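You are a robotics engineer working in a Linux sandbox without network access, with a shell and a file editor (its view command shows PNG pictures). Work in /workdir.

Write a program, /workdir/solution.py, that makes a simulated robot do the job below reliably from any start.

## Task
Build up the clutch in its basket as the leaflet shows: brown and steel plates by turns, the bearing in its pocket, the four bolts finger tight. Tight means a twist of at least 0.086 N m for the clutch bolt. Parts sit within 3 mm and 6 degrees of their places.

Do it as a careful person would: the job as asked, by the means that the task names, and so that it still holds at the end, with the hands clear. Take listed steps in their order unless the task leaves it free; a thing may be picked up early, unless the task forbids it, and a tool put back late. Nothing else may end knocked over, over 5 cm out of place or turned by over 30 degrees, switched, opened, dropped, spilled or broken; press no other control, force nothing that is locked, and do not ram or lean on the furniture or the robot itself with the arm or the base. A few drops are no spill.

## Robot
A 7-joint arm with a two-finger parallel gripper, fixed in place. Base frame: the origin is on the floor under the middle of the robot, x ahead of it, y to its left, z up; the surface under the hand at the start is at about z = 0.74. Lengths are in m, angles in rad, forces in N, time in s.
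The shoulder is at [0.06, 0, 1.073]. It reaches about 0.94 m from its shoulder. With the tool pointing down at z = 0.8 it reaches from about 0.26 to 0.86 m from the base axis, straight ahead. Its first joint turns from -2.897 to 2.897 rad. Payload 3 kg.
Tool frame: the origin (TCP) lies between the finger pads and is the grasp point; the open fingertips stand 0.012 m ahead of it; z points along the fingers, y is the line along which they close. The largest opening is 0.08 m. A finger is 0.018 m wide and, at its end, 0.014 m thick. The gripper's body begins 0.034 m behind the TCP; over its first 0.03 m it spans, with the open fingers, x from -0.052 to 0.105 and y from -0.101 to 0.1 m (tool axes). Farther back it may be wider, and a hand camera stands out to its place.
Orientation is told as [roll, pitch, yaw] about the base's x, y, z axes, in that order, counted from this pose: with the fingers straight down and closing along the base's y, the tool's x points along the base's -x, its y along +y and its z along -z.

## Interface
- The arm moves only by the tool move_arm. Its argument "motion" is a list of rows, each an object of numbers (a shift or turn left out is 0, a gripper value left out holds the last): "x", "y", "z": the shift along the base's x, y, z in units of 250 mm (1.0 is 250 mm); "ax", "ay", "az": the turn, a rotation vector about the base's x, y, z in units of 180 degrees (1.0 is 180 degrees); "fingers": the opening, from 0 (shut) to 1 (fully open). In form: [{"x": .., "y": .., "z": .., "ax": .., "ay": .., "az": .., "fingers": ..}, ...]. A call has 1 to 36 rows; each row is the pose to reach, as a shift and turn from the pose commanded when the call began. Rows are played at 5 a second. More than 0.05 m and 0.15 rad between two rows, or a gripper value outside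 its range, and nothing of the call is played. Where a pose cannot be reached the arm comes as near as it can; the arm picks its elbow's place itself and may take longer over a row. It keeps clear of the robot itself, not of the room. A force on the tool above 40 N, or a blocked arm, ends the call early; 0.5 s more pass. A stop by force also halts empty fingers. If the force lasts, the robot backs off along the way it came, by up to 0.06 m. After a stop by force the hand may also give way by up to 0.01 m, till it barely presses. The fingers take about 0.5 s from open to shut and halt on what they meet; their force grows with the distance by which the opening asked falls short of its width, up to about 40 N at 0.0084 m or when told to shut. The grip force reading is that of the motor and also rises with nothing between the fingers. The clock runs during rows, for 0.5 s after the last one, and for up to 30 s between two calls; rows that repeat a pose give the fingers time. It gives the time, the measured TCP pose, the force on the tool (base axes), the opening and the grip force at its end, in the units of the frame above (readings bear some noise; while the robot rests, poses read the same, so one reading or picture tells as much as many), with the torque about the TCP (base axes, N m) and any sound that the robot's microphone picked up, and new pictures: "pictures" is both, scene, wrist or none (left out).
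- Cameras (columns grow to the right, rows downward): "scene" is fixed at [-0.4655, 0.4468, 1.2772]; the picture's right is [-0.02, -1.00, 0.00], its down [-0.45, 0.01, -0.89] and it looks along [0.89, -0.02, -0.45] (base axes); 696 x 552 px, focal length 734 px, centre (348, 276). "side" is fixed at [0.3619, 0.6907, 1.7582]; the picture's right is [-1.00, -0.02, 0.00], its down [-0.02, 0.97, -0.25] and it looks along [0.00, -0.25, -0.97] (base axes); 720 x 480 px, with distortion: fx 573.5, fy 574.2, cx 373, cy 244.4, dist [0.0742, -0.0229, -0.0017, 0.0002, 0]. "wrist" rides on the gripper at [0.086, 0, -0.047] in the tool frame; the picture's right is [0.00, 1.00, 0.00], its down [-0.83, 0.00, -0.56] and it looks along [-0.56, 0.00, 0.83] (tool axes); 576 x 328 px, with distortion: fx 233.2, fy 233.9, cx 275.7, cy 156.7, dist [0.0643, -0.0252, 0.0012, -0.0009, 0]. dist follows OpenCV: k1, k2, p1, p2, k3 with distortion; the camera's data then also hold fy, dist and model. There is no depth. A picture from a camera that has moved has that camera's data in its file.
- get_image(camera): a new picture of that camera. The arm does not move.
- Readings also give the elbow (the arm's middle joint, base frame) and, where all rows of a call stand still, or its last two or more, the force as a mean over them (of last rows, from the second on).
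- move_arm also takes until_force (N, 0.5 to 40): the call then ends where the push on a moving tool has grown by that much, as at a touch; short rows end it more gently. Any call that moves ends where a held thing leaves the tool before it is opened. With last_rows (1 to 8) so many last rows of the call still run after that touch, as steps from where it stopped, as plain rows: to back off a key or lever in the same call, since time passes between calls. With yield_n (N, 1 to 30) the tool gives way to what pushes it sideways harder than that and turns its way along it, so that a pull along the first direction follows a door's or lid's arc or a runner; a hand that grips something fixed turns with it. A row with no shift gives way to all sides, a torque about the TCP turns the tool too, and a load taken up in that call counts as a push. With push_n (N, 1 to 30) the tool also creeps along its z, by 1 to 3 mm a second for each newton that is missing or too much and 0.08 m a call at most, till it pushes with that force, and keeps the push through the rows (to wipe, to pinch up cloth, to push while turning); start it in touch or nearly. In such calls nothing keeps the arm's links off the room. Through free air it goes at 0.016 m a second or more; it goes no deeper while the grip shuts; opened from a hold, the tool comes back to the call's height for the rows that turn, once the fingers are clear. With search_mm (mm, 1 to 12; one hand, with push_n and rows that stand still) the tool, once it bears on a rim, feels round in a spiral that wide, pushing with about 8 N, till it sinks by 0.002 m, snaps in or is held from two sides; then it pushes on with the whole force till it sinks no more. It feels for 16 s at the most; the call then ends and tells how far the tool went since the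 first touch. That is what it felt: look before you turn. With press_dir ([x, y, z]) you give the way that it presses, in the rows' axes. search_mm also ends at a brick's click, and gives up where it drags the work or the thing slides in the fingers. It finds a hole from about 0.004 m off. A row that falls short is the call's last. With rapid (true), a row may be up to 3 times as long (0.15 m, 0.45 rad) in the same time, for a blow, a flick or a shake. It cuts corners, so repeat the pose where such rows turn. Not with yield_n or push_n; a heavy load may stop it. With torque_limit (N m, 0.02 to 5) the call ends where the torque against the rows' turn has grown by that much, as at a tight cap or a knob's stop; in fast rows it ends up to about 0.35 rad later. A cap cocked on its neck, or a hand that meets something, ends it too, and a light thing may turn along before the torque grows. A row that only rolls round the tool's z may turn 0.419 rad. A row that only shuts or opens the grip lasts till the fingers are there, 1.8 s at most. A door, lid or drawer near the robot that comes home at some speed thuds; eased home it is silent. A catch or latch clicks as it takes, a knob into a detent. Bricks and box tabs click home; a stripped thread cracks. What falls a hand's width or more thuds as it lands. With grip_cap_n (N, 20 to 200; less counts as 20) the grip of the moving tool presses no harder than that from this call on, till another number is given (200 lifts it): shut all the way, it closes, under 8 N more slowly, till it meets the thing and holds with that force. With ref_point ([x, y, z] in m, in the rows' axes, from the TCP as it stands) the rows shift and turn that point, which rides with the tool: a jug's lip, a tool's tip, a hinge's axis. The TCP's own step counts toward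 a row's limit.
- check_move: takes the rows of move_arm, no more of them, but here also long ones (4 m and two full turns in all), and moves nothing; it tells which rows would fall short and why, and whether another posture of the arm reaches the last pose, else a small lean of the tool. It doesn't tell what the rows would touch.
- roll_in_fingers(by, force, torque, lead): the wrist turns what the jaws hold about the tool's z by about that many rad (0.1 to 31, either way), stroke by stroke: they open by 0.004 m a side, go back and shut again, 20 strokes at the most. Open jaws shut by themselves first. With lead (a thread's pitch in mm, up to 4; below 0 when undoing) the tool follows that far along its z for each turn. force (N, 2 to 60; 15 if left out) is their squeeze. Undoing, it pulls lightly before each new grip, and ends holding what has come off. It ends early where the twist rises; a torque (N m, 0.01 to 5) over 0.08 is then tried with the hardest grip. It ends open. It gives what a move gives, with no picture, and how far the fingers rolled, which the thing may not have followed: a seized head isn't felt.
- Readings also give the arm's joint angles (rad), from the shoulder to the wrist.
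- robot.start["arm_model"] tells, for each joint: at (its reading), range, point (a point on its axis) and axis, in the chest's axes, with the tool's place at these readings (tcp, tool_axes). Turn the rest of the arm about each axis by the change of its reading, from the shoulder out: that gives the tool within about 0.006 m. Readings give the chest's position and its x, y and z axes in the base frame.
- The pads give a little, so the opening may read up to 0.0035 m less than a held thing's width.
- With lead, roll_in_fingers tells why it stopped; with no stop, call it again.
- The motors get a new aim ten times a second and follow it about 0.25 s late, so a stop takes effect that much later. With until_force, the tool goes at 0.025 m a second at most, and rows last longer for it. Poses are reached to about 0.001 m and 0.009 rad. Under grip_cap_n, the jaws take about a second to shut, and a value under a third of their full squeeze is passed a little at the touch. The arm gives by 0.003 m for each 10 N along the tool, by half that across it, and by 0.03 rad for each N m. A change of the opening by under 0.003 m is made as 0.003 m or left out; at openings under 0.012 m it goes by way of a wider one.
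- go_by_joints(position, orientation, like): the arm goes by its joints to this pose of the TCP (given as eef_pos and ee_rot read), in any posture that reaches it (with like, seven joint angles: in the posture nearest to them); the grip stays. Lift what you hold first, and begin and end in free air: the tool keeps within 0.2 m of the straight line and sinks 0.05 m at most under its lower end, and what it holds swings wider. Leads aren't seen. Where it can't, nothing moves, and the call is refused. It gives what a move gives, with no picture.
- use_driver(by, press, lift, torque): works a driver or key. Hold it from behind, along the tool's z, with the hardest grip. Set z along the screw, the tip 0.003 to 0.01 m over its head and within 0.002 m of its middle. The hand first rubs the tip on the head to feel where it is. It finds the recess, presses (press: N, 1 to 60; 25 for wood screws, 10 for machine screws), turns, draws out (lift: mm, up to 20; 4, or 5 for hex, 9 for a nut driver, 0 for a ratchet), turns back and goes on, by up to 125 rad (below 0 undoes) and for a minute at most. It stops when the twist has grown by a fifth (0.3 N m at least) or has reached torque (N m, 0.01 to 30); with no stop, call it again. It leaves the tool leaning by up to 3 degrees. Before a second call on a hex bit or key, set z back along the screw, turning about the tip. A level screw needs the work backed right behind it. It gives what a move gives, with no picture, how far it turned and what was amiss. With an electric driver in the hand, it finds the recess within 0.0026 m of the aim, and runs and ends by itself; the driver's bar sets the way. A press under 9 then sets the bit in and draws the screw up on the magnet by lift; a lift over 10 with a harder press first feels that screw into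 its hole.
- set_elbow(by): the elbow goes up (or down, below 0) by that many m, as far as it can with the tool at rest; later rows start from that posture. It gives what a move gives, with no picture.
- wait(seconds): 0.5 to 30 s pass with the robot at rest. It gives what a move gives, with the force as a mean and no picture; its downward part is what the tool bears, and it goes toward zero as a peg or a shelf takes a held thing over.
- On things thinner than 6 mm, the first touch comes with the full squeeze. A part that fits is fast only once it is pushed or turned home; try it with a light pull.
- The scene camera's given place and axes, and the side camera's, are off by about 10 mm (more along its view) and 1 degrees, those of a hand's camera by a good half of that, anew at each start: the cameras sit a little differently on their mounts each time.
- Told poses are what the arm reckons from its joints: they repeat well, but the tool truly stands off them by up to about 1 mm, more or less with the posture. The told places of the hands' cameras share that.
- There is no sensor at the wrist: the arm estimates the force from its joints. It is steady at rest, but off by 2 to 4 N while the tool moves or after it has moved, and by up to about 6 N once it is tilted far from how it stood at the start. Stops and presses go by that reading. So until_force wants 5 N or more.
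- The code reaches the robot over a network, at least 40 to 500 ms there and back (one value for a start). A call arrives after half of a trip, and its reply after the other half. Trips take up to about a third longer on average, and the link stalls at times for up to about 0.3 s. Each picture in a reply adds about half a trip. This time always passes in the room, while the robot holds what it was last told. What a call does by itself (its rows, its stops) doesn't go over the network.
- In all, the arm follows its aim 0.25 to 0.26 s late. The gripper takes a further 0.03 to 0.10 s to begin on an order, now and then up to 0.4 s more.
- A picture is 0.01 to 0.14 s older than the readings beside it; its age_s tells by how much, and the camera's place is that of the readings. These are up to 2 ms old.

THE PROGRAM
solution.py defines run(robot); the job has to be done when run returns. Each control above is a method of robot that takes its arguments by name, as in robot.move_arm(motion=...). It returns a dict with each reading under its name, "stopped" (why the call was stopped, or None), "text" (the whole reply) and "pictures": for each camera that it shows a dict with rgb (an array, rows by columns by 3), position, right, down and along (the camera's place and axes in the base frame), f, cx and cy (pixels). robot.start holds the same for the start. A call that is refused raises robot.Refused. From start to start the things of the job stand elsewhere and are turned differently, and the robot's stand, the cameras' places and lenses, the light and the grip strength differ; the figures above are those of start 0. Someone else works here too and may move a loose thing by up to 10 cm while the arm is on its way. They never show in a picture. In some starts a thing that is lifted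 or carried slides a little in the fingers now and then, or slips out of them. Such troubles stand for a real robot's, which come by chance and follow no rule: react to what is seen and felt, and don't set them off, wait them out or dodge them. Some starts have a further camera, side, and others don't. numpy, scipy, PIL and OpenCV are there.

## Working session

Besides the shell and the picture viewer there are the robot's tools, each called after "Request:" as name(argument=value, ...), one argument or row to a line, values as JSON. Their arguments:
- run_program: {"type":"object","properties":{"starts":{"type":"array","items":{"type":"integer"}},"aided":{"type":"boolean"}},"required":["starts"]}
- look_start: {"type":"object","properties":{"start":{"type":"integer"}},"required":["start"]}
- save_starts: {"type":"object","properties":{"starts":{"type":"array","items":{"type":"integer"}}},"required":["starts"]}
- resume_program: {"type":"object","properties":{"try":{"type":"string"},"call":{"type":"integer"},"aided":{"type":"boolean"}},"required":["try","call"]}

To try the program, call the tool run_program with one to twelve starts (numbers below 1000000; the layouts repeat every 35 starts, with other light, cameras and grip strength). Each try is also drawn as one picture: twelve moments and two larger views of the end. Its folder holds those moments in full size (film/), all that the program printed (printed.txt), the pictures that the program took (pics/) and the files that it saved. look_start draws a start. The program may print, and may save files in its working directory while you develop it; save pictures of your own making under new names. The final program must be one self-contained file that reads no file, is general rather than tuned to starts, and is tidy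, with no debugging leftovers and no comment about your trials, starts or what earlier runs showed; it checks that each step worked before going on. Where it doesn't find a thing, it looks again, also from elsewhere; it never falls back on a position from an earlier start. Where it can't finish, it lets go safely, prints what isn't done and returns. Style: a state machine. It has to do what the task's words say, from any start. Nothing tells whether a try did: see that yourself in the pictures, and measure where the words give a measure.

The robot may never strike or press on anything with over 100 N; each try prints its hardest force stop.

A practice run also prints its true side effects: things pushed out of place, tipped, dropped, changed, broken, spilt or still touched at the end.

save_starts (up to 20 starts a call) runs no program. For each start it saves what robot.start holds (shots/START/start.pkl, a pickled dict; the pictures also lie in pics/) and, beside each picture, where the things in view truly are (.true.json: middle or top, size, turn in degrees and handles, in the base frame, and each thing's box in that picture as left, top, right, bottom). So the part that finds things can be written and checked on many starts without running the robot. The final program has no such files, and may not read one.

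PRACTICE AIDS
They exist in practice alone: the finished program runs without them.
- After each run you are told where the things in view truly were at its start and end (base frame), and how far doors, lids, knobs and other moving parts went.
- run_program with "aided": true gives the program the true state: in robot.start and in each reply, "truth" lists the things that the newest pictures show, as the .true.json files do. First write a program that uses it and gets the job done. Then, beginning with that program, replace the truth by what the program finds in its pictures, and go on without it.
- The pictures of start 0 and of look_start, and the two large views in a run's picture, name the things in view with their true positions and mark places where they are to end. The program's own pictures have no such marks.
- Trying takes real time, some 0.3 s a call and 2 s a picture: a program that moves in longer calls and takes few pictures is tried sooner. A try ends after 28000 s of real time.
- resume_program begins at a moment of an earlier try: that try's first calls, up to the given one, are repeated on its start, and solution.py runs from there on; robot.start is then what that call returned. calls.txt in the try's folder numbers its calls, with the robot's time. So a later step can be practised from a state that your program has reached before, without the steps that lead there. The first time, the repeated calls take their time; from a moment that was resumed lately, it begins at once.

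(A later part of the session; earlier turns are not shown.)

```bash
cd /workdir/dev; cat src/i_grasp.py
```

```text
# ---------------------------------------------------------------- planning

LEANS = np.array([0, 10, -10, 20, -20, 30, 38, 45, 52]) * DEG
TURNS = np.arange(-180, 180, 15) * DEG
MOST_LEAN = 80 * DEG       # of a hand just above the bench
MOST_TILT = 85 * DEG       # from which a part still tips face up
PRESS = 3 * MM             # takes tips that are planned 2 mm over a support down onto it
DETOUR = 3.0               # the cost of putting a part down and taking it anew


@dataclass
class Grasp:
    hold: Pose         # the part's pose in tool axes
    room: float        # the opening on the way in
    width: float       # the opening at which the fingers meet the part
    cost: float
    final: bool        # whether it is exact enough to set the part in
    press: float = 0   # how much further the tips go, to rest on what the part lies on

    @property
    def shut(self):
        """The opening to ask for in order to hold the part."""
        return 50 * MM if self.room < self.width else 0


def pinch(point, yaw, lean, depth):
    """The hand whose pads meet at a point, with their lowest corner `depth` under it."""
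    slant, side, R = max(abs(lean), 1e-3), 1 if lean >= 0 else -1, hand_turn(yaw, lean)
    near = -depth * np.tan(slant)
    far = min(depth / np.tan(slant), FINGER_WIDTH / np.cos(slant) + near)
    corner = point - depth * Z + side * level(yaw) * (near + far) / 2
    return Pose(corner - R @ [-side * FINGER_WIDTH / 2, 0, FINGERTIP], R)


def upright_grasps(kind):
    """Grasps from above, on a part that stands or lies flat."""
    turns = 8 if kind is LIFTER else 16 if kind.ring else 24
    depths = [(0, 0, 0), (1.5, 0.7, 0), (3, 2.7, 0)]         # rise, cost, press
    if kind.ring:                  # the fingers' backs slip off the thin plates unless they go deep
        depths[2:] = [(4.5, 3.5, PRESS)] if kind is BROWN else []
    for k, lean, (rise, risk, press) in itertools.product(range(turns), LEANS, depths):
        if press and lean:
            continue
        yaw, aligned = 2 * np.pi * k / turns, k * kind.symmetry % turns == 0
        room, width, final = kind.room, kind.width, True
        if kind.ring:
            final = aligned and lean == 0
            width = width if final else 42 * MM
        elif kind is LIFTER:       # between its arms, or else over their ends
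            room, width, final = (room, width, abs(lean) < 15 * DEG) if aligned else (0.078, 0.068, True)
        shifts = (0,) if lean < 35 * DEG else (0, 5, 10, 15) if kind.ring else (0, 3)
        if kind is BEARING and lean == 0:
            shifts = 0, 4, -4, 8, -8, 11, -11
        for shift in shifts:
            point = Z * (kind.tips + (rise + 4) * MM) + level(yaw) * shift * MM
            cost = 2 * abs(lean) + risk + 0.3 * abs(shift) + 0.5 * (not aligned)
            yield Grasp(pinch(point, yaw, lean, 4 * MM).inverse(), room, width, cost,
                        final and (kind.ring or abs(shift) < 5), press)


def band_grasps(kind):
    """Grasps across the band of a ring, which only serve to move it."""
    x, y, _ = kind.shape.points.T
    band = x[(x > 0) & (np.abs(y) < FINGER_WIDTH / 2)]
    ways = [(lean, kind.tips, 0.6 + 2 * abs(lean), 0) for lean in LEANS]     # lean, tips, cost, press
    ways.append((0, 2 * MM - kind.foot, 3, PRESS))
    for k, side, (lean, tips, cost, press) in itertools.product(range(8), (1, -1), ways):
        point = level(k * 45 * DEG) * (band.min() + band.max()) / 2 + Z * (tips + 4 * MM)
        hand = pinch(point, (k * 45 + side * 90) * DEG, lean, 4 * MM)
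        yield Grasp(hand.inverse(), np.ptp(band) + 8 * MM, np.ptp(band), cost, False, press)


def lying_grasps(kind, part, floor):
    """Grasps on a slender part that lies on its side: to stand it up, or only to move it."""
    towards, points = heading(part.axis), part(kind.shape.points)
    ground = max(floor, points[:, 2].min() - MM)
    thick = part(Z * (5 * MM if kind is BOLT else 0))
    for rise in (0, 2.5):
        depth = thick[2] - ground - (1.5 + rise) * MM
        for lean in (-12 * DEG, -20 * DEG):
            tool = pinch(part(Z * 7.5 * MM), towards + np.pi, lean, depth)
            yield Grasp(tool.inverse() @ part, kind.room, kind.width, abs(lean) + 0.4 * rise, True)
        for k, lean, shift in itertools.product(range(24), LEANS[:7], (0, 4, -4, 7, -7)):
            yaw = towards + k * 15 * DEG
            closing = level(yaw + np.pi / 2)
            extent = (points - thick) @ closing
            point = thick + closing * (extent.max() + extent.min()) / 2 + level(yaw) * shift * MM
            cost = abs(lean) + 0.4 * rise + 0.025 * shift ** 2 + abs(np.sin(k * 30 * DEG)) \
                + 0.5 * abs(np.sin(k * 15 * DEG))
            yield Grasp(pinch(point, yaw, lean, depth).inverse() @ part, np.ptp(extent) + 6 * MM,
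                        np.ptp(extent), cost, False)


def righting_lean(hold):
    """The lean of the hand at which the part that it holds is level and face up."""
    return wrap(np.arctan2(hold.axis[0], -hold.axis[2]) - 150 * DEG) + 150 * DEG


def righting_grasps(kind, part):
    """Grasps on a flat part that is on edge or face down, with which it can be tipped face up.

    It must not come to stand above the fingers, on which it would stay hooked.
    """
    if kind is LIFTER:        # where, across what, how wide: an arm, two arms, or the arms' ends
        ways = [(reach * MM * level(angle), level(angle + np.pi / 2), width * MM)
                for reach, first, width in ((22, 45, 18.5), (17.6, 0, 54), (0, 45, 68))
                for angle in (first + 90 * np.arange(4)) * DEG]
    else:
        ways = [(ORIGIN, side * unit(np.cross(Z @ part.R, Z)), kind.width) for side in (1, -1)]
    for (point, across, width), side, lean, depth in itertools.product(
            ways, (1, -1), np.array([-25, -20, -10, 0, 20]) * DEG, (1.8, 4, 8)):
        across = side * part.R @ across
        hand = pinch(ORIGIN, heading(across) - np.pi / 2, lean, depth * MM)
        hand = Pose(part(point - Z * kind.foot / 2), swing(hand.R[:, 1], across)) @ hand
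        hold = hand.inverse() @ part
        short = max(righting_lean(hold) - MOST_LEAN, 0)
        if hold.p[0] < 12 * MM or short > MOST_TILT:
            cost = 2 * short + lean + 1 / depth + 3 * abs(across[2]) + DETOUR * (short > MOST_TILT)
            yield Grasp(hold, width + 10 * MM, width, cost + 30 * (hold.p[0] + 0.022), False)


def obstruction(bench, tool, opening, views, rack=None):
    """The cost of what may be in the way of the hand; infinite where something surely is."""
    body, fingers = tool(HAND_BODY), tool(finger_points(opening))
    if min(body[:, 2].min() - 0.01, fingers[:, 2].min() - 0.6 * MM) < bench.height \
            or bench.distance(body).min() < 4 * MM \
            or bench.distance(fingers, bench.built).min() < 1.2 * MM:
        return np.inf
    body, fingers = (points[points[:, 2] < bench.height + CLUTTER] for points in (body, fingers))
    doubt = np.sum(1 - bench.emptiness(body[None])) * 3 if len(body) else 0
    if len(fingers):
        unseen = 1 - bench.emptiness(fingers[None], views)[0]
        if rack is not None:
            gap = np.min([np.ones(len(fingers))] + [s.distance(fingers) for s in rack], axis=0)
            unseen *= np.clip(1 - gap / (1.5 * MM), 0, 3)
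        doubt += np.sum(unseen)
    return 8 * doubt / (doubt + 4) + doubt / 20


def twist_cost(tool):
    """Prefers the middle of the last joint's range, and a level hand that comes from the right."""
    twist, lean = twist_of(tool), angle_between(tool.axis, -Z)
    if lean < 65 * DEG:
        return 0.1 * abs(twist - 45 * DEG) + 0.5 * (not within_reach(tool, 8 * MM))
    return abs(twist + 80 * DEG) if twist < -45 * DEG or lean < 82 * DEG else np.inf


def plan_release(bench, seats, hold, opening, margin):
    """The cheapest way to set a held part in: cost, seat, and its pose when it is let go."""
    choices, points = [], np.vstack([HAND_BODY, finger_points(opening)])
    for rank, seat in enumerate(seats):
        turns = seat.kind.symmetry or 24
        for k in range(turns):
            part = bench.basket @ flat_pose(seat.place, 2 * np.pi * k / turns)
            tool = part @ hold.inverse()
            threaded = seat.kind is BOLT and seat is not BORE
            if within_reach(tool) and not (threaded and angle_between(tool.axis, -Z) > 5 * DEG):
                choices.append((twist_cost(tool) + 0.5 * rank, seat, part, tool))
    best = np.inf, None, None
    for cost, seat, part, tool in sorted(choices, key=lambda choice: choice[0]):
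        if cost >= best[0]:
            break
        solids = bench.placed(seat.obstacles)
        for lift in np.arange(0, seat.guided - seat.place[2] - margin, MM):
            placed = tool(points) + Z * lift
            gap = min(bench.distance(placed, solids).min(), placed[:, 2].min() - bench.height - 0.022)
            if gap > margin:
                beside = min(solid.distance(placed).min() for solid in solids[-len(POSTS):])
                total = cost + 0.03 * lift / MM + 0.2 * max(3 - beside / MM, 0)
                if total < best[0]:
                    best = total, seat, part.shifted(Z * lift)
                break
    return best


def plan_grasp(bench, views, kind, part, rack, seats, avoid):
    """The cheapest grasp on a part that is unlike those to avoid; None if there is none."""
    if kind.slender and part.tilt > 45 * DEG:
        grasps = list(lying_grasps(kind, part, bench.height))
    else:
        grasps = list(upright_grasps(kind)) if part.tilt < 75 * DEG else []
        if kind in (LIFTER, BEARING) and part.tilt > 35 * DEG:
            grasps += righting_grasps(kind, part)
        if kind.ring:
            grasps += band_grasps(kind)
    choices = []
    for grasp in grasps:
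        tool = part @ grasp.hold.inverse()
        if within_reach(tool):
            tried = sum(length(tool.step_from(other) / spread(10, 10, 15, 15)) < 1 for other in avoid)
            cost = grasp.cost + twist_cost(tool) + 1.5 * tried + DETOUR * (not grasp.final)
            choices.append((cost, grasp, tool))
    solids = rack_solids(rack) if kind.ring else None
    least, best = np.inf, None
    for cost, grasp, tool in sorted(choices, key=lambda choice: choice[0]):
        if cost >= least:
            break
        openings = (grasp.room, grasp.width) if kind.ring else (grasp.room,)
        if kind is not PRESSURE:
            cost += max(obstruction(bench, tool, opening, views, solids) for opening in openings)
        elif obstruction(bench, tool, grasp.room, views) == np.inf:
            continue
        if grasp.final and cost < least:
            fitting = plan_release(bench, seats, grasp.hold, max(openings), MM)[0]
            grasp.final = fitting < np.inf
            cost += fitting if grasp.final else DETOUR
        if cost < least:
            least, best = cost, grasp
    if best is not None:  #DEV
        tool = part @ best.hold.inverse()  #DEV
        print(f"   grasp cost {least:.2f} own {best.cost:.2f} final {best.final} twist {twist_of(tool) / DEG:.0f} lean {angle_between(tool.axis, -Z) / DEG:.0f} r {apart(tool.p, SHOULDER) * 1e3:.0f} yaw {wrap(heading(-tool.R[:, 0]) - bench.basket.yaw) / DEG:.0f} room {best.room * 1e3:.0f} obstruction {obstruction(bench, tool, best.room, views, solids):.2f} tips {(tool(finger_points(best.room))[:, 2].min() - bench.height) * 1e3:.1f}")  #DEV
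    return best


def free_places(bench, radius):
    """Points of the bench with nothing around them, in easy reach; the best first."""
    plan = Plan(bench.basket, 0.2, 0.2, 3 * MM)
    layers = [bench.emptiness(plan.points + Z * height * MM) for height in (2, 7, 12, 20)]
    bare = ndimage.median_filter(np.min(layers, axis=0), 3) > 0.5
    room = ndimage.distance_transform_edt(np.pad(bare, 1))[1:-1, 1:-1] * plan.cell - radius
    score = np.minimum(room, 0.03) - np.maximum(apart(plan.points, SHOULDER) - 0.68, 0) \
        + 0.2 * np.minimum(length(plan.local), 0.14)
    peaks = (score == ndimage.maximum_filter(score, 9)) & (room > 0)
    return plan.points[peaks][np.argsort(-score[peaks])][:14]


def rest_postures(kind, part, hold):
    """How a held part may be left: demerit, turn, height over the bench, and the room it needs.

    What the hand cannot bring level is stood so that it tips face up.
    """
    lean = righting_lean(hold)
    if kind.slender and part.tilt > 45 * DEG:
        yield 0, part.R, part.p[2] - part(kind.shape.points)[:, 2].min(), 0.02
    elif kind in (LIFTER, BEARING) and lean > MOST_LEAN + MOST_TILT:
        yield 0, turn(Z * part.yaw) @ kind.turned_over.R, 0, kind.radius + 0.008
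    elif kind in (LIFTER, BEARING) and lean > 56 * DEG:
        for most in MOST_LEAN - np.array([0, 5, 10]) * DEG:
            hand = Pose(ORIGIN, hand_turn(0, min(lean - 45 * DEG, most)))
            pose = hand @ hold
            lowest = min(pose(kind.shape.points)[:, 2].min(),
                         hand(HAND_BODY)[:, 2].min() - CLUTTER - 3 * MM)
            yield 10 * pose.tilt, pose.R, pose.p[2] - lowest, 0.02
    else:
        yield 0, turn(Z * part.yaw), kind.foot, kind.radius + 0.008


def places_on_bench(bench, kind, part, hold):
    """Poses in which a held part may be left on the bare bench, with their demerit."""
    for demerit, R, height, room in rest_postures(kind, part, hold):
        for (rank, place), angle in itertools.product(enumerate(free_places(bench, room)), TURNS):
            yield (demerit + 0.4 * rank,
                   Pose([*place[:2], bench.height + height], turn(Z * angle) @ R))


def places_on_racks(bench, kind, grasp, plates):
    """Poses in which a held plate lies squarely on a rack, clear of the other plates."""
    fingers = grasp.hold.inverse()(np.vstack([finger_points(grasp.room), finger_points(grasp.width)]))
    fingers = fingers[fingers[:, 2] < 0]
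    floor = box_points((-0.042, 0.042), (-0.015, 0.015), (2 * MM, 2 * MM), gap=0.03)
    for rack, along in itertools.product(bench.racks, np.arange(-0.09, 0.1, 0.015)):
        rest = rack @ Pose(X * along)
        if bench.emptiness(rest(floor)[None]).max() < 0.5 \
                and all(apart(rest.p, plate.p) > 0.11 for plate in plates):
            for angle in TURNS:
                pose = rest.shifted(Z * (RAIL_TOP + kind.foot)).spun(angle)
                if min(rail.distance(pose(fingers)).min() for rail in rack_solids(rack)) > -0.5 * MM:
                    yield 4 * abs(along) + 0.5 * abs(np.sin(4 * angle)), pose


def plan_put_down(bench, kind, part, grasp, plates):
    """A pose in which to put a part down so that it is easy to take; None if there is none.

    It should be near, and not across the basket.
    """
    least, best = np.inf, None
    for cost, pose in places_on_racks(bench, kind, grasp, plates) if kind.ring \
            else places_on_bench(bench, kind, part, grasp.hold):
        hands = [pose @ grasp.hold.inverse()]
        if kind.ring:
            hands.append(Pose(pose.p + level(bearing_of(pose.p)) * 0.02, hand_turn(bearing_of(pose.p))))
        if kind.slender and pose.tilt > 45 * DEG:
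            hands.append(pinch(pose.p, heading(pose.axis) + np.pi, -12 * DEG, 5 * MM))
            cost += 3 * twist_cost(hands[1])
        way = np.linspace(part.p, pose.p, 20)
        cost += twist_cost(hands[0]) + 5 * apart(part.p, pose.p)
        cost += 2 * (apart(way, bench.basket.p).min() < 0.06 + kind.radius / 2)
        if cost < least and all(within_reach(hand) and bench.has_room(hand(HAND_BODY))
                                for hand in hands):
            least, best = cost, pose
    return best
```

```bash
cd /workdir/dev; cat src/j_job.py
```

```text
# ----------------------------------------------------------------- the job

BENCH_HEIGHT = 0.74
HOVER = 92 * MM            # a part waits with its foot this high over the basket
SCREWING_TIPS = 86 * MM    # fingertips that turn a bolt just clear the bearing
BOLT_FREE = 19 * MM        # an opening that turns freely around a bolt's head
PITCH, THREAD = 1 * MM, 6 * MM
STROKE = np.pi
PRISED = 1 * MM            # by this much a head that stands fast opens the jaws, past its flats
MAX_SETBACKS = 12          # for one part


class Job:
    """The state machine.  Each state is a method that returns the next state, or None."""

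    def __init__(self, robot):
        self.arm = Arm(robot)
        self.bench = self.pilot = None
        self.todo, self.loose = list(SEATS), []    # seats to fill, bolts to tighten
        self.sightings = {}                        # of parts on the bench, by kind
        self.part = self.views = self.grasp = self.seat = self.release = None
        self.proud = 0.0                           # how far a bolt has yet to go in
        self.astray = False                        # whether a part may have fallen on the basket
        self.setbacks, self.avoid = 0, []

    def run(self):
        state = self.find_basket
        while state is not None:
            print(f"{state.__name__} t {self.arm.reply['t']:.0f}")  #DEV
            try:
                state = state()
            except (Setback, self.arm.robot.Refused) as setback:
                print(f"Setback: {setback}")
                self.setbacks += 1
                state = self.recover if self.setbacks <= MAX_SETBACKS else self.give_up

    @property
    def kind(self):
        return self.todo[0].kind if self.todo else BOLT

    @property
    def seats(self):
        """Where the next part may go."""
        if self.kind is SPRING:
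            return sorted((s for s in self.todo if s.kind is SPRING), key=lambda s: -s.place[1])
        return [self.todo[0], BORE] if self.kind is BOLT else self.todo[:1]

    @property
    def holding(self):
        return len(self.pilot.load) > 0 and abs(self.arm.opening - self.grasp.shut) > 2 * MM

    @property
    def held(self):
        return self.arm.pose @ self.grasp.hold

    def height_of(self, pose):
        return pose.p[2] - self.bench.height

    # ---- finding

    def find_basket(self):
        for guess in spot_basket(self.arm, BENCH_HEIGHT):
            basket = measure_basket(self.arm, guess)
            if basket is not None:
                self.bench = Bench(basket)
                self.pilot = Pilot(self.arm, self.bench)
                return self.survey
        return self.give_up

    def survey(self):
        self.pilot.survey(closely=self.setbacks > 1)
        self.sightings = {}
        return self.choose

    def sighted(self, kind):
        """The parts of a kind that lie on the bench, as far as the last survey tells."""
        if kind not in self.sightings:
            self.sightings[kind] = sight(self.bench, kind, sum(s.kind is kind for s in self.todo))
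        return self.sightings[kind]

    def choose(self):
        """Takes the easiest part of the kind that is next, and another one after a setback."""
        self.pilot.straighten()
        if not self.todo:
            return self.tighten
        parts = self.sighted(self.kind)
        if not parts:
            self.astray = True
            raise Setback(f"no {self.kind.name} is in sight")
        self.part, self.seat = parts.pop(self.setbacks % len(parts)), None
        return self.examine

    def examine(self):
        """Measures the part from close by."""
        self.views = [self.pilot.look(self.part.p, 0.15, steep=True)]
        self.views.append(self.pilot.look(self.part.p, others=self.views))
        fit = measure(self.bench, self.views, self.kind, self.part.p)
        if fit is None:
            raise Setback(f"the {self.kind.name} is not where it was")
        self.part = fit.pose
        return self.plan

    def search_basket(self):
        """Looks from all sides whether the part has fallen on or against the basket."""
        self.astray, self.views = False, []
        for _ in range(5):
            self.views.append(self.pilot.look(self.bench.basket(Z * 0.04), 0.18, self.views))
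        fit = find_stray(self.bench, self.views, self.kind)
        if fit is None:
            return self.survey
        self.part, self.seat = fit.pose, None
        for seat in self.seats:
            offset = self.bench.basket.inverse()(self.part.p) - seat.place
            if self.kind is BOLT and length(offset) < 9 * MM and self.part.tilt < 25 * DEG:
                self.seat = seat
                return self.centre_bolt if seat is BORE else self.verify
        return self.plan

    def plan(self):
        kind, poses = self.kind, [self.part]
        if len(self.avoid) > 2 * MAX_SETBACKS:
            return self.give_up
        if kind is BEARING and self.part.tilt > 60 * DEG:      # either face may come on top
            poses.append(self.part @ kind.turned_over)
        rack = find_rack(self.bench, self.views, self.part) if kind.ring else None
        if rack is not None:
            self.bench.racks.append(rack)
        for self.part in poses:
            self.grasp = plan_grasp(self.bench, self.views, kind, self.part, rack, self.seats, self.avoid)
            if self.grasp is not None and (self.grasp.final or self.place_to_put()):
                return self.pick
        raise Setback(f"the {kind.name} cannot be reached")

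    def place_to_put(self):
        plates = self.sighted(BROWN) + self.sighted(STEEL) if self.kind.ring else []
        return plan_put_down(self.bench, self.kind, self.part, self.grasp, plates)

    # ---- handling

    def pick(self):
        arm, kind, grasp = self.arm, self.kind, self.grasp
        tool = self.part @ grasp.hold.inverse()
        self.avoid.append(tool)
        fingers = tool(finger_points(grasp.room))
        lift = next((lift for lift in np.arange(12, 100) * MM
                     if self.bench.clearance(fingers + Z * lift).min() > 4.5 * MM), 0.1)
        self.pilot.approach(tool, lift, grasp.room)
        fit = fit_shape([self.pilot.snap()], kind.shape, self.part, spread(0.7, 0.3, 0.3, 0.7),
                        (4, 2.5, 1.5), self.bench.built, kind.body_colour)
        print(f"   hover q {fit.quality:.2f} n {fit.count} moved {fit.pose.step_from(self.part) * 1e3}")  #DEV
        if fit.quality < 0.25 * kind.quality:
            raise Setback(f"the {kind.name} is not under the hand")
        if fit.quality > 0.6 * kind.quality:
            self.part = fit.pose
        arm.settle_at((self.part @ grasp.hold.inverse()).shifted(Z * lift))
        if self.pilot.lower(lift + grasp.press) > 4.5 * MM:
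            raise Setback(f"the fingers do not get at the {kind.name}")
        self.close_on(self.part)
        return self.carry if grasp.final else self.put_down

    def close_on(self, part):
        """Grips a part, which the fingers centre between them, and lifts it."""
        arm, kind, grasp = self.arm, self.kind, self.grasp
        hold = arm.pose.inverse() @ part
        arm.set_fingers(grasp.shut)
        if abs(arm.opening - grasp.shut) < 2 * MM:
            raise Setback(f"the fingers missed the {kind.name}")
        if grasp.final and abs(arm.opening - grasp.width) > 4 * MM:
            raise Setback(f"the fingers did not get a proper hold of the {kind.name}")
        self.note_hold(Pose([hold.p[0], grasp.hold.p[1], hold.p[2]], hold.R))
        self.astray = True
        outward = (part.p - self.bench.basket.p) * [1, 1, 0]
        if kind.radius < 20 * MM and length(outward) < 0.045 and self.height_of(part) < POST_TOP:
            arm.move(arm.aim.shifted(unit(outward) * 8 * MM + Z * 3 * MM))     # from under the lifter
        self.pilot.rise(0.025)
        self.require_hold()

    def note_hold(self, hold):
        self.grasp.hold = hold
        self.pilot.load = hold(np.r_[self.kind.shape.points[::5], [-Z * self.kind.foot]])

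    def require_hold(self):
        if not self.holding:
            raise Setback(f"the {self.kind.name} has slipped out of the fingers")

    def let_go(self):
        arm, grasp = self.arm, self.grasp
        if grasp is not None and arm.asked == grasp.shut:
            arm.set_fingers(grasp.room - 2 * MM if grasp.shut else max(arm.opening + 7 * MM, 0.02))
        self.pilot.load = NO_POINTS
        self.pilot.withdraw()

    def put_down(self):
        """Moves the part to where it can be taken anew, in the way that it has to go in."""
        place, self.seat = self.place_to_put() or self.part, None
        self.pilot.approach(place @ self.grasp.hold.inverse(), 0.03)
        self.require_hold()
        self.pilot.lower(0.028 if self.kind.ring else 0.03)
        if self.kind is LIFTER and 20 * DEG < place.tilt < MOST_TILT:
            self.arm.set_fingers(OPEN)      # lets it tip over freely
        self.let_go()
        self.part = place
        return self.examine

    def setting_in(self):
        """The hand that lets the part go in its seat, and how far above that it waits first."""
        drop = np.round(HOVER + self.kind.foot - self.height_of(self.release), 3)
        return self.release @ self.grasp.hold.inverse(), drop

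    def carry(self, seats=None):
        opening = self.arm.opening + (0 if self.kind.ring else 7 * MM)
        for margin in (MM, 0):
            _, self.seat, self.release = plan_release(self.bench, seats or self.seats,
                                                      self.grasp.hold, opening, margin)
            if self.seat is not None:
                break
        if self.seat is None:
            raise Setback(f"the {self.kind.name} cannot be set in as it is held")
        print(f"   release at {self.bench.basket.inverse()(self.release.p) * 1e3}, twist {twist_of(self.release @ self.grasp.hold.inverse()) / DEG:.0f} lean {angle_between((self.release @ self.grasp.hold.inverse()).axis, -Z) / DEG:.0f} w {self.arm.opening * 1e3:.1f}")  #DEV
        self.pilot.approach(*self.setting_in())
        return self.check_hold

    def carry_to_bore(self):
        return self.carry([BORE])

    def check_hold(self):
        """Measures how the part sits in the fingers, in case it has slid."""
        self.require_hold()
        kind, before = self.kind, self.grasp.hold
        if kind is BOLT:          # too dark against the fingers: its way in has to tell
            return self.set_in
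        fit = measure_hold(self.arm.view(in_hand=True), kind, before)
        slide = length(fit.pose(-Z * kind.foot) - before(-Z * kind.foot))
        print(f"   in hand q {fit.quality:.2f} n {fit.count} moved {fit.pose.step_from(before) * 1e3} slide {slide * 1e3:.1f}")  #DEV
        if fit.quality < 0.6 * kind.quality:
            raise Setback(f"the {kind.name} sits askew in the fingers")
        if kind.radius > 20 * MM or slide > 1.3 * MM:
            self.note_hold(fit.pose)
            if slide > 3 * MM or angle_between(before.axis, fit.pose.axis) > 5 * DEG:
                self.setbacks += 1
                print(f"The {kind.name} has slid in the fingers.")
                return self.carry if self.setbacks <= MAX_SETBACKS else self.give_up
        return self.set_in

    def set_in(self):
        """Lowers the part till the basket guides it, feeling for the way if it catches."""
        arm = self.arm
        hand, drop = self.setting_in()
        arm.settle_at(hand.shifted(Z * drop))
        print(f"   off by {arm.pose.step_from(hand.shifted(Z * drop)) * 1e3}")  #DEV
        self.pilot.lower(drop)
        print(f"   part at {self.bench.basket.inverse()(self.held.p) * 1e3}")  #DEV
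        if self.holding and self.height_of(self.held) > self.seat.guided:
            arm.feel_for_hole()
            print(f"   searched, part at {self.bench.basket.inverse()(self.held.p) * 1e3}")  #DEV
        if self.holding and self.height_of(self.held) > self.seat.guided:
            raise Setback(f"the {self.kind.name} does not go in")
        self.let_go()
        if self.seat is BORE:
            return self.centre_bolt
        self.proud = THREAD
        return self.run_down if self.kind is BOLT else self.verify

    def verify(self):
        """Looks whether the part sits in its place, from another side if it does not seem so."""
        kind, seated, views = self.kind, self.bench.basket @ flat_pose(self.seat.place), []
        for _ in range(3):
            views.append(self.pilot.look(seated.p, 0.13, others=views))
            self.proud = height_over_seat(self.bench, views, self.seat)
            if self.proud is not None and abs(self.proud) < (1.6 if kind.ring else 2.5) * MM:
                if kind is BOLT:
                    self.loose.append(self.seat)
                self.todo.remove(self.seat)
                self.bench.built += self.bench.placed(self.seat.filled)
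                self.seat, self.setbacks, self.avoid, self.astray = None, 0, [], False
                return self.choose
        if kind is BOLT and self.proud is not None and self.setbacks < MAX_SETBACKS:
            self.setbacks += 2
            return self.run_down
        self.seat = None
        raise Setback(f"the {kind.name} does not sit in its place")

    # ---- bolts

    def reach_bolt(self, place, tips, twist, opening):
        """Brings the open fingers down around a bolt's head, with their tips to a height."""
        point = self.bench.basket([*place[:2], tips + FINGERTIP])
        hand = Pose(point, hand_turn(bearing_of(point) + twist))
        self.pilot.approach(hand, 0.014, opening)
        self.arm.settle_at(hand.shifted(Z * 0.014))
        if self.pilot.lower(0.014) > 2.5 * MM:
            raise Setback("the fingers do not get around the bolt")
        self.arm.settle_at(hand)

    def centre_bolt(self):
        """Centres the bolt that stands in the bearing by two crossed grips, and lifts it."""
        arm = self.arm
        self.reach_bolt(BORE.place, BEARING_TOP + BOLT.tips, -45 * DEG, BOLT.room)
        arm.set_fingers(0)
        centre = [*arm.pose.p[:2], self.bench.height + BEARING_TOP]
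        arm.roll(-90 * DEG, BOLT.room)
        self.part = flat_pose(centre, arm.pose.yaw)
        self.grasp = Grasp(Pose(), BOLT.room, BOLT.width, 0, True)
        self.close_on(self.part)
        return self.carry

    def run_down(self):
        """Screws the bolt in, stroke by stroke, to just short of its seat."""
        arm = self.arm
        self.reach_bolt(self.seat.place, SCREWING_TIPS, np.mean(TWIST_RANGE) + STROKE / 2, BOLT_FREE)
        for _ in range(round(self.proud / PITCH * 2 * np.pi / STROKE) - 1):
            stopped = arm.roll(STROKE, 0)
            print(f"   stroke w {arm.opening * 1e3:.1f} F {arm.force} off {self.bench.basket.inverse()(arm.pose.p) * 1e3} q {arm.reply['joint angles']}")  #DEV
            if stopped or arm.opening < BOLT.width / 2 or arm.roll(-STROKE, BOLT_FREE):
                break
        self.let_go()
        return self.verify

    def tighten(self):
        """Turns the next bolt on till it stands fast and its head prises the hardest grip open."""
        if not self.loose:
            return self.finish
        arm, step = self.arm, 10 * DEG
        tips = SCREWING_TIPS - 0.5 * MM * min(self.setbacks, 2)
        self.reach_bolt(self.loose[0].place, tips, np.mean(TWIST_RANGE) + STROKE / 2, BOLT_FREE)
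        for _ in range(4):
            arm.set_fingers(0)
            least = arm.opening
            for _ in range(round(STROKE / step)):
                if arm.move(arm.aim.spun(step)) or arm.opening < BOLT.width / 2:
                    raise Setback("the fingers lost the bolt's head")
                print(f"   tighten w {arm.opening * 1e3:.1f} torque {arm.reply['ft_torque'][2]}")  #DEV
                least = min(least, arm.opening)
                if arm.opening > least + PRISED:
                    self.let_go()
                    self.loose.pop(0)
                    self.setbacks = 0
                    return self.tighten
            arm.roll(-STROKE, BOLT_FREE)
        raise Setback("the bolt does not get tight")

    # ---- ends

    def recover(self):
        """Frees the hand after a setback, and goes on from what it then finds."""
        if self.pilot is None:
            return self.find_basket
        self.arm.call("wait", seconds=1)
        if self.holding:
            self.pilot.withdraw()
            upright_bolt = self.kind is BOLT and self.part.tilt < 45 * DEG
            return self.carry_to_bore if upright_bolt and self.seat is not BORE else self.put_down
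        self.let_go()
        self.pilot.straighten()
        if not self.todo:
            return self.tighten
        if self.seat not in (None, BORE):
            return self.verify
        return self.search_basket if self.astray else self.survey

    def finish(self):
        with contextlib.suppress(Setback):
            self.pilot.rise(0.1)
        print("The clutch is built up and its bolts are tight.")

    def give_up(self):
        if self.pilot is not None:
            with contextlib.suppress(Setback, self.arm.robot.Refused):
                if self.holding:
                    self.pilot.lower(self.height_of(self.held))
                self.let_go()
        missing = [f"{seat.kind.name} not fitted" for seat in self.todo]
        print("Not done:", "; ".join(missing + ["bolt not tightened"] * len(self.loose)))


def run(robot):
    Job(robot).run()
```

```bash
cd /workdir/dev; cat src/f_arm.py src/g_bench.py
```

```text
# ------------------------------------------------------------------ moving

SHOULDER = np.array([0.06, 0.0, 1.073])
UPPER_ARM, FOREARM, FOREARM_SET, ARM_REACH = 0.327, 0.393, 12 * DEG, 0.712
WRIST_BEHIND, WRIST_ASIDE = 0.207, 0.088
TWIST_RANGE = -108 * DEG, 198 * DEG     # of the hand's yaw against the arm's heading
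MAX_ROWS = 36
OPEN = 0.08
TOUCH = 8.0                             # N


class Setback(Exception):
    """A step did not work; the state machine decides how to go on."""


def box_points(*spans, gap=12 * MM):
    axes = [np.linspace(a, b, int(np.ceil(abs(b - a) / gap)) + 1) for a, b in spans]
    return np.array(list(itertools.product(*axes)))


HAND_BODY = np.vstack([
    box_points((-0.022, 0.022), (-0.102, 0.102), (-0.035, -0.035)),
    box_points((-0.03, 0.03), (-0.104, 0.104), (-0.07, -0.12), gap=0.03),
    box_points((-0.052, -0.052), (-0.02, 0.02), (-0.052, -0.09), gap=0.02),
    box_points((0.098, 0.098), (-0.017, 0.017), (-0.046, -0.046)),
    box_points((0.078, 0.115), (-0.017, 0.017), (-0.062, -0.085), gap=0.02),
    *(arc(0.055, Z * z, count=12)[:, 0] for z in (-0.13, -0.18, -0.23, -0.28))])


def finger_points(opening):
    points = []
    for side in (-1, 1):
        sections = finger_sections(opening, side)
        shares = np.linspace(0, 1, 4)
        weights = np.array([np.kron([1 - u, u], [1 - v, v]) for u in shares for v in shares])
        for a, b in zip(sections, sections[1:]):
            points += [weights @ (a + share * (b - a)) for share in (0, 0.33, 0.67)]
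    return np.vstack(points)


def bearing_of(point):
    """The heading of the arm when it reaches for a point."""
    return heading(point - SHOULDER)


def twist_of(pose):
    """The hand's yaw against the arm's heading, counted as the last joint has to turn it."""
    upright = swing(pose.axis, -Z) @ pose.R
    middle = np.mean(TWIST_RANGE)
    return wrap(heading(-upright[:, 0]) - bearing_of(pose.p) - middle) + middle


def within_reach(pose, spare=0.0):
    """Whether the arm can take a pose; with reach to spare, its wrist is also well bent."""
    flange = pose.p - WRIST_BEHIND * pose.axis - SHOULDER
    wrist = flange - WRIST_ASIDE * unit(flange - (flange @ pose.axis) * pose.axis)
    span = length(wrist)
    if not (0.22 + 3 * spare < span < ARM_REACH - spare and TWIST_RANGE[0] < twist_of(pose) < TWIST_RANGE[1]):
        return False
    dip = FOREARM_SET - np.arcsin(wrist[2] / span) \
        + np.arccos((FOREARM ** 2 + span ** 2 - UPPER_ARM ** 2) / (2 * FOREARM * span))
    _, sideways, up = pose.axis @ turn(Z * heading(wrist)) @ turn(Y * dip)
    if spare:
        return np.hypot(sideways, up) > 0.25 and up < 0.3 * abs(sideways)
    return up < 0.3 * abs(sideways) + 0.25


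def route(start, goal):
    """Poses on the straight way to a goal, turning the way that the last joint allows."""
    twists = np.array([twist_of(start), twist_of(goal)])
    yaws = twists + np.unwrap([bearing_of(start.p), bearing_of(goal.p)])
    leans = np.array([turn_vector(swing(-Z, pose.axis)) for pose in (start, goal)])
    sweep = np.hypot(yaws[1] - yaws[0], length(leans[1] - leans[0]))
    count = int(np.ceil(max(sweep / 0.13, length(goal.p - start.p) / 0.025, 1)))
    blends = [np.array([1 - k / count, k / count]) for k in range(1, count + 1)]
    return [Pose(w @ [start.p, goal.p], turn(w @ leans) @ hand_turn(w @ yaws)) for w in blends]


def pieces(start, goal, step):
    """Poses on the straight way to a goal, `step` apart at most."""
    whole = goal.step_from(start)
    count = int(np.ceil(max(length(whole[:3]) / step, length(whole[3:]) / 0.13, 1) - 1e-6))
    return [start.nudged(whole * k / count) for k in range(1, count + 1)]


def rows_through(start, poses):
    """Poses as rows of a call, whose turns go on past half a turn without a jump."""
    rows, turned = [], np.zeros(3)
    for pose in poses:
        shift, short = np.split(pose.step_from(start), 2)
        turned = min(short, short - 2 * np.pi * unit(short), key=lambda way: length(way - turned))
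        values = np.r_[shift / 0.25, turned / np.pi].tolist()
        rows.append(dict(zip(("x", "y", "z", "ax", "ay", "az"), values)))
    return rows


class Arm:
    """The robot's controls.  `aim` and `asked` were ordered, `pose` and `opening` are read."""

    def __init__(self, robot):
        self.robot = robot
        self.note(robot.start)
        self.aim, self.asked = self.pose, self.opening
        camera = robot.start["pictures"]["wrist"]
        axes = Rotation.from_matrix(np.transpose([camera[k] for k in ("right", "down", "along")]))
        self.mount = self.pose.inverse() @ Pose(camera["position"], axes.as_matrix())

    def note(self, reply):
        self.reply = reply
        turned = Rotation.from_euler("xyz", reply["ee_rot"]).as_matrix()
        self.pose = Pose(reply["eef_pos"], turned @ hand_turn(0))
        self.force = np.array(reply["ft_force"])
        self.opening = reply["gripper_width"]
        return reply

    def call(self, control, **arguments):
        """Uses a control that leaves the arm where it sees fit."""
        self.note(getattr(self.robot, control)(**arguments))
        self.aim = self.pose
        return self.reply

    def can_follow(self, poses):
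        sparse = poses[::-len(poses) // MAX_ROWS][::-1]
        try:
            reply = self.robot.check_move(motion=rows_through(self.aim, sparse))
        except self.robot.Refused:
            return False
        return "would fall short" not in reply

    def play(self, poses, opening=None, **options):
        """Plays poses as rows; tells why it stopped early, if it did."""
        while poses:
            rows = rows_through(self.aim, poses[:MAX_ROWS])
            if opening is not None:
                self.asked = opening
                rows = [dict(row, fingers=float(np.clip(opening / OPEN, 0, 1))) for row in rows]
            self.note(self.robot.move_arm(motion=rows, **options))
            self.aim, poses = poses[len(rows) - 1], poses[len(rows):]
            if self.reply["stopped"]:
                self.aim = self.pose
                return self.reply["stopped"]
        return None

    def move(self, goal, step=0.04, rest=0, **options):
        return self.play(pieces(self.aim, goal, step) + [goal] * rest, **options)

    def set_fingers(self, opening):
        """Sets the fingers, once more if a stop has halted them."""
        if self.play([self.aim] * 2, opening) and self.play([self.aim] * 2, opening):
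            raise Setback(f"the fingers were stopped: {self.reply['stopped']}")

    def roll(self, angle, opening):
        """Sets the fingers and then turns the hand about its own axis."""
        angles = np.linspace(0, angle, int(np.ceil(abs(angle) / 0.38)) + 1)
        return self.play([self.aim.spun(a) for a in (*angles, angle)], opening)

    def settle_at(self, goal):
        """Gets as close to a pose as the motors' steps of 1 mm and half a degree allow."""
        grain = np.repeat([MM, 0.5 * DEG], 3)
        for _ in range(3):
            steps = goal.step_from(self.pose) / grain
            if np.abs(steps).max() < 0.62:
                break
            if self.move(self.aim.nudged(np.round(steps) * grain), rest=3):
                raise Setback(f"the hand met something: {self.reply['stopped']}")

    def feel_for_hole(self):
        """Presses down lightly and feels round till what is held sinks in."""
        self.play([self.aim] * 3, push_n=8, search_mm=3, press_dir=[0, 0, -1])
        self.aim = self.pose

    def view(self, in_hand=False):
        """A picture of the hand camera, in the room's axes or in the tool's."""
        picture = self.robot.get_image(camera="wrist")["pictures"]["wrist"]
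        return View(picture, Pose() if in_hand else self.pose, self.opening, self.mount)


# --------------------------------------------------------------- the bench

BENCH_HALF = 0.3                   # of the area around the basket that holds the parts
CLUTTER = 27 * MM                  # no rack or loose part stands higher
BOLT_RACK_TOP = 15.5 * MM
NO_POINTS = np.zeros((0, 3))
CALIBRATION_VIEWS = [(0.2, 0, 0), (0.15, -90, 0), (0.15, 0, 0), (0.16, 0, -0.3),   # distance,
                     (0.15, 90, 0), (0.125, 90, 0.55), (0.15, 180, 0)]             # twist, lean


class Bench:
    """What is known of the work place.  Its axes are the basket's, x away from the robot."""

    def __init__(self, basket):
        self.overview, self.views = [], []     # pictures of all of it, and the latest ones
        self.racks = []                        # poses of the racks on which plates were found
        self.front, self.back = -BENCH_HALF, 0.19
        self.basket, self.height = basket, basket.p[2]
        self.covers = self.placed(BASKET.solids)
        self.bulk = self.placed(BASKET_BULK)                          # the clutch at its largest
        self.built = self.placed(BASKET_BULK[:-1] + BASKET_POSTS)     # and as it is now

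    def placed(self, solids):
        return [solid.placed(self.basket) for solid in solids]

    def holds(self, points):
        x, y, _ = np.moveaxis(self.basket.inverse()(points), -1, 0)
        return (x > self.front + 0.006) & (x < self.back - 0.004) & (np.abs(y) < BENCH_HALF)

    def distance(self, points, solids=None):
        """How far points are from the basket and from the leaflet that leans at the back."""
        x, _, z = np.moveaxis(self.basket.inverse()(points), -1, 0)
        from_leaflet = (self.back - x) * np.cos(20 * DEG) + z * np.sin(20 * DEG)
        return np.min([from_leaflet] + [s.distance(points) for s in solids or self.bulk], axis=0)

    def clearance(self, points):
        """How far points are from everything that stands or may stand on the bench."""
        return np.minimum(self.distance(points), points[..., 2] - self.height - CLUTTER)

    def has_room(self, points):
        """Whether points keep off the basket and the leaflet, and off what is beside the bench."""
        _, y, z = np.moveaxis(self.basket.inverse()(points), -1, 0)
        beside = (np.abs(y) > BENCH_HALF + 0.05) & (z < 0.1)
        return self.distance(points).min() > 0.01 and not beside.any()

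    def emptiness(self, points, views=None):
        """How surely points lie in free air: a picture shows bench or a low rack behind them."""
        over_racks = points[..., 2] > self.height + BOLT_RACK_TOP + 1.5 * MM
        looks = [view.colours_at(points) for view in views or self.overview + self.views]
        return np.max([seen * np.maximum(colours.green(), colours.wood() * over_racks)
                       for colours, seen in looks], axis=0)

    def find_ends(self):
        """Where the bare bench ends: at its edge in front and at the leaflet behind."""
        plan = Plan(self.basket, BENCH_HALF, 0.15, 2 * MM)
        x, bare = plan.local[:, 0, 0], self.emptiness(plan.points).mean(axis=1) > 0.25
        ends = ~bare & (np.abs(x) > 0.1)
        self.front, self.back = x[ends & (x < 0)].max(initial=x[0]), x[ends & (x > 0)].min(initial=x[-1])


class Pilot:
    """Takes the hand across the bench, clear of everything on it, and looks at things."""

    def __init__(self, arm, bench):
        self.arm, self.bench = arm, bench
        self.load = NO_POINTS     # points of what is held, in tool axes

    def bulk(self, opening):
        return np.vstack([HAND_BODY, finger_points(opening)[::3], self.load])

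    def overfly(self, way, points):
        """Raises the poses of a way as far as they need; None if that is not enough."""
        lifts = np.arange(0, 0.13, 0.008)
        heights = []
        for pose in way:
            clear = self.bench.clearance(pose(points) + lifts[:, None, None] * Z).min(axis=1) > 0.008
            if not clear.any():
                return None
            heights.append(pose.p[2] + lifts[clear.argmax()])
        rows = np.arange(len(way))
        fall = 0.015 * np.maximum(np.abs(rows - rows[:, None]) - 2, 0)
        heights = np.max(heights - fall, axis=1)
        return [Pose([*pose.p[:2], z], pose.R) for pose, z in zip(way, heights)]

    def path_to(self, goal, opening, drop=0.0):
        """Up, across and down to a goal: straight, or else turning over the bench's middle.

        From the goal, the arm has to be able to go further down by `drop`.
        """
        start, points = self.arm.aim, self.bulk(max(opening, self.arm.opening))
        middle = self.bench.basket([-0.04, self.bench.basket.inverse()(goal.p)[1] / 2, 0.14])
        turning = [Pose(middle, turn(Z * (bearing_of(middle) - bearing_of(end.p)))
                        @ swing(end.axis, -Z) @ end.R) for end in (start, goal)]
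        for stops in ([start, goal], [start, *turning, goal]):
            way = [start] + [pose for a, b in zip(stops, stops[1:]) for pose in route(a, b)]
            way = self.overfly(way, points)
            if way is not None:
                stops = [start, *way, goal]
                step = 0.02 if len(self.load) else 0.04
                path = [pose for a, b in zip(stops, stops[1:]) if length(b.step_from(a)) > 1e-6
                        for pose in pieces(a, b, step)] or [goal]
                if self.arm.can_follow(path + [goal.shifted(-Z * drop)]):
                    return path
        return None

    def follow(self, path, opening):
        if self.arm.play(path + path[-1:] * 3, opening):
            raise Setback(f"the arm was stopped on its way: {self.arm.reply['stopped']}")
        self.arm.aim = self.arm.pose

    def approach(self, goal, drop, opening=None):
        """Goes to `drop` above a pose, with the fingers as given or unchanged."""
        path = self.path_to(goal.shifted(Z * drop), opening or 0, drop)
        if path is None:
            raise Setback("no clear way leads to where the hand has to go")
        self.follow(path, opening)

    def lower(self, drop):
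        """Goes straight down till it touches something; tells how far short it stopped."""
        goal = self.arm.aim.shifted(-Z * drop)
        self.arm.move(goal, 3 * MM, rest=2, until_force=TOUCH)
        return self.arm.pose.p[2] - goal.p[2]

    def rise(self, lift):
        if self.arm.move(self.arm.aim.shifted(Z * lift), 0.01, rest=1):
            raise Setback(f"the hand was stopped on its way up: {self.arm.reply['stopped']}")

    def withdraw(self):
        """Goes straight up till the hand is free to open and to move off."""
        free = self.overfly([self.arm.pose], self.bulk(OPEN))
        self.rise(max(free[0].p[2] - self.arm.pose.p[2], 0.015) if free else 0.1)

    def straighten(self):
        """Brings the arm back to its usual posture if its shoulder has wound itself round."""
        if abs(self.arm.reply["joint angles"][2]) > 1.4:
            middle = bearing_of(self.bench.basket.p)
            high = Pose(SHOULDER + 0.42 * level(middle), hand_turn(middle))
            self.approach(high, 0.0)
            self.arm.call("go_by_joints", position=high.p.tolist(), orientation=[0.0, 0.0, middle],
                          like=[middle, *self.arm.robot.start["joint angles"][1:6], 0.0])

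    def viewpoints(self, target, distance, others, steep):
        """Poses that show a target, the best first: near, and unlike the other views."""
        mount, now, points = self.arm.mount, self.arm.aim, self.bulk(OPEN)
        choices = []
        for twist, lean, far in itertools.product(np.arange(-90, 181, 45) * DEG, (0, 0.3, 0.55),
                                                  (1, 1.25, 1.5)):
            R = hand_turn(bearing_of(target) + twist, lean)
            pose = Pose(target - R @ mount(Z * distance * far), R)
            camera = pose @ mount
            if within_reach(pose, 0.005) and self.bench.clearance(pose(points)).min() > 0.01:
                likeness = [angle_between(camera.axis, unit(target - v.camera.p)) for v in others]
                hidden = any(s.hides(target[None], camera.p)[0] for s in self.bench.bulk
                             if s.distance(target) > 0)
                cost = (0.15 * abs(twist_of(pose) - twist_of(now)) + 2 * (far - 1) + 3 * hidden
                        + (1.5 * (0.55 - lean) if steep else 0.3 * lean)
                        + 2 * max(0.75 - min(likeness, default=1), 0))
                choices.append((cost, pose))
        return [pose for _, pose in sorted(choices, key=lambda choice: choice[0])]

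    def look(self, target, distance=0.14, others=(), steep=False):
        for pose in self.viewpoints(target, distance, others, steep)[:12]:
            path = self.path_to(pose, OPEN)
            if path is not None:
                self.follow(path, OPEN)
                return self.snap()
        raise Setback("no viewpoint is within reach")

    def snap(self):
        view = self.arm.view()
        self.bench.views = self.bench.views[-7:] + [view]
        return view

    def survey(self, closely):
        """Takes pictures of the whole bench, from other sides than the last time."""
        rows, distance = ((-0.16, -0.03, 0.1), 0.18) if closely else ((-0.13, 0.09), 0.23)
        across = np.linspace(1, -1, 4) * 0.22 if closely else np.linspace(1, -1, 3) * 0.18
        stations = [(x, y * (-1) ** k, 0) for k, x in enumerate(rows) for y in across]
        self.bench.overview = [self.look(point, distance, self.bench.overview, steep=True)
                               for point in self.bench.basket(stations)]
        self.bench.views = []
        self.bench.find_ends()


def spot_basket(arm, height):
    """Yields likely poses of the basket, from the first picture and then from other places."""
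    view = View(arm.robot.start["pictures"]["wrist"], arm.pose, arm.opening, arm.mount)
    first = bearing_of(arm.pose.p)
    for offset, reach in itertools.product((0, 0.4, -0.4, 0.8, -0.8), (0.55, 0.68)):
        score, basket = find_basket(view, height)
        if score > 0.15:
            quarters = np.round((bearing_of(basket.p) - basket.yaw) / (90 * DEG))
            yield basket.spun(quarters * 90 * DEG)
        place = [*SHOULDER[:2], height + 0.3] + reach * level(first + offset)
        goal = Pose(place, hand_turn(first + offset))
        arm.move(Pose([*arm.aim.p[:2], place[2]], arm.aim.R))
        arm.play(route(arm.aim, goal) + [goal] * 3)
        view = arm.view()


def measure_basket(arm, basket):
    """The basket's exact pose, which also calibrates the camera; None if it is not there."""
    told, views, fits = arm.mount, [], []
    for tried, (distance, twist, lean) in enumerate(CALIBRATION_VIEWS):
        if tried - len(views) > 2:
            arm.mount = told
            return None
        R = hand_turn(bearing_of(basket.p) + twist * DEG, lean)
        goal = Pose(basket(Z * 0.035) - R @ arm.mount(Z * distance), R)
        arm.play(route(arm.aim, goal) + [goal] * 3, OPEN)
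        view = arm.view()
        depths, reach = ((-12, 0, 12), 36) if len(views) < 3 else ((0,), 12)
        guesses = [slide_onto_edges(view, BASKET, basket.shifted(view.camera.axis * depth * MM), reach)
                   for depth in depths]
        fit = best_fit([view], BASKET, guesses, spread(6, 6, 1, 2), (7, 5, 3, 2, 1.5))
        if fit.quality > 0.35:
            views, fits = views + [view], fits + [fit]
            arm.mount, basket = solve_mount(views, fits, arm.mount, basket, told)
    return basket
```

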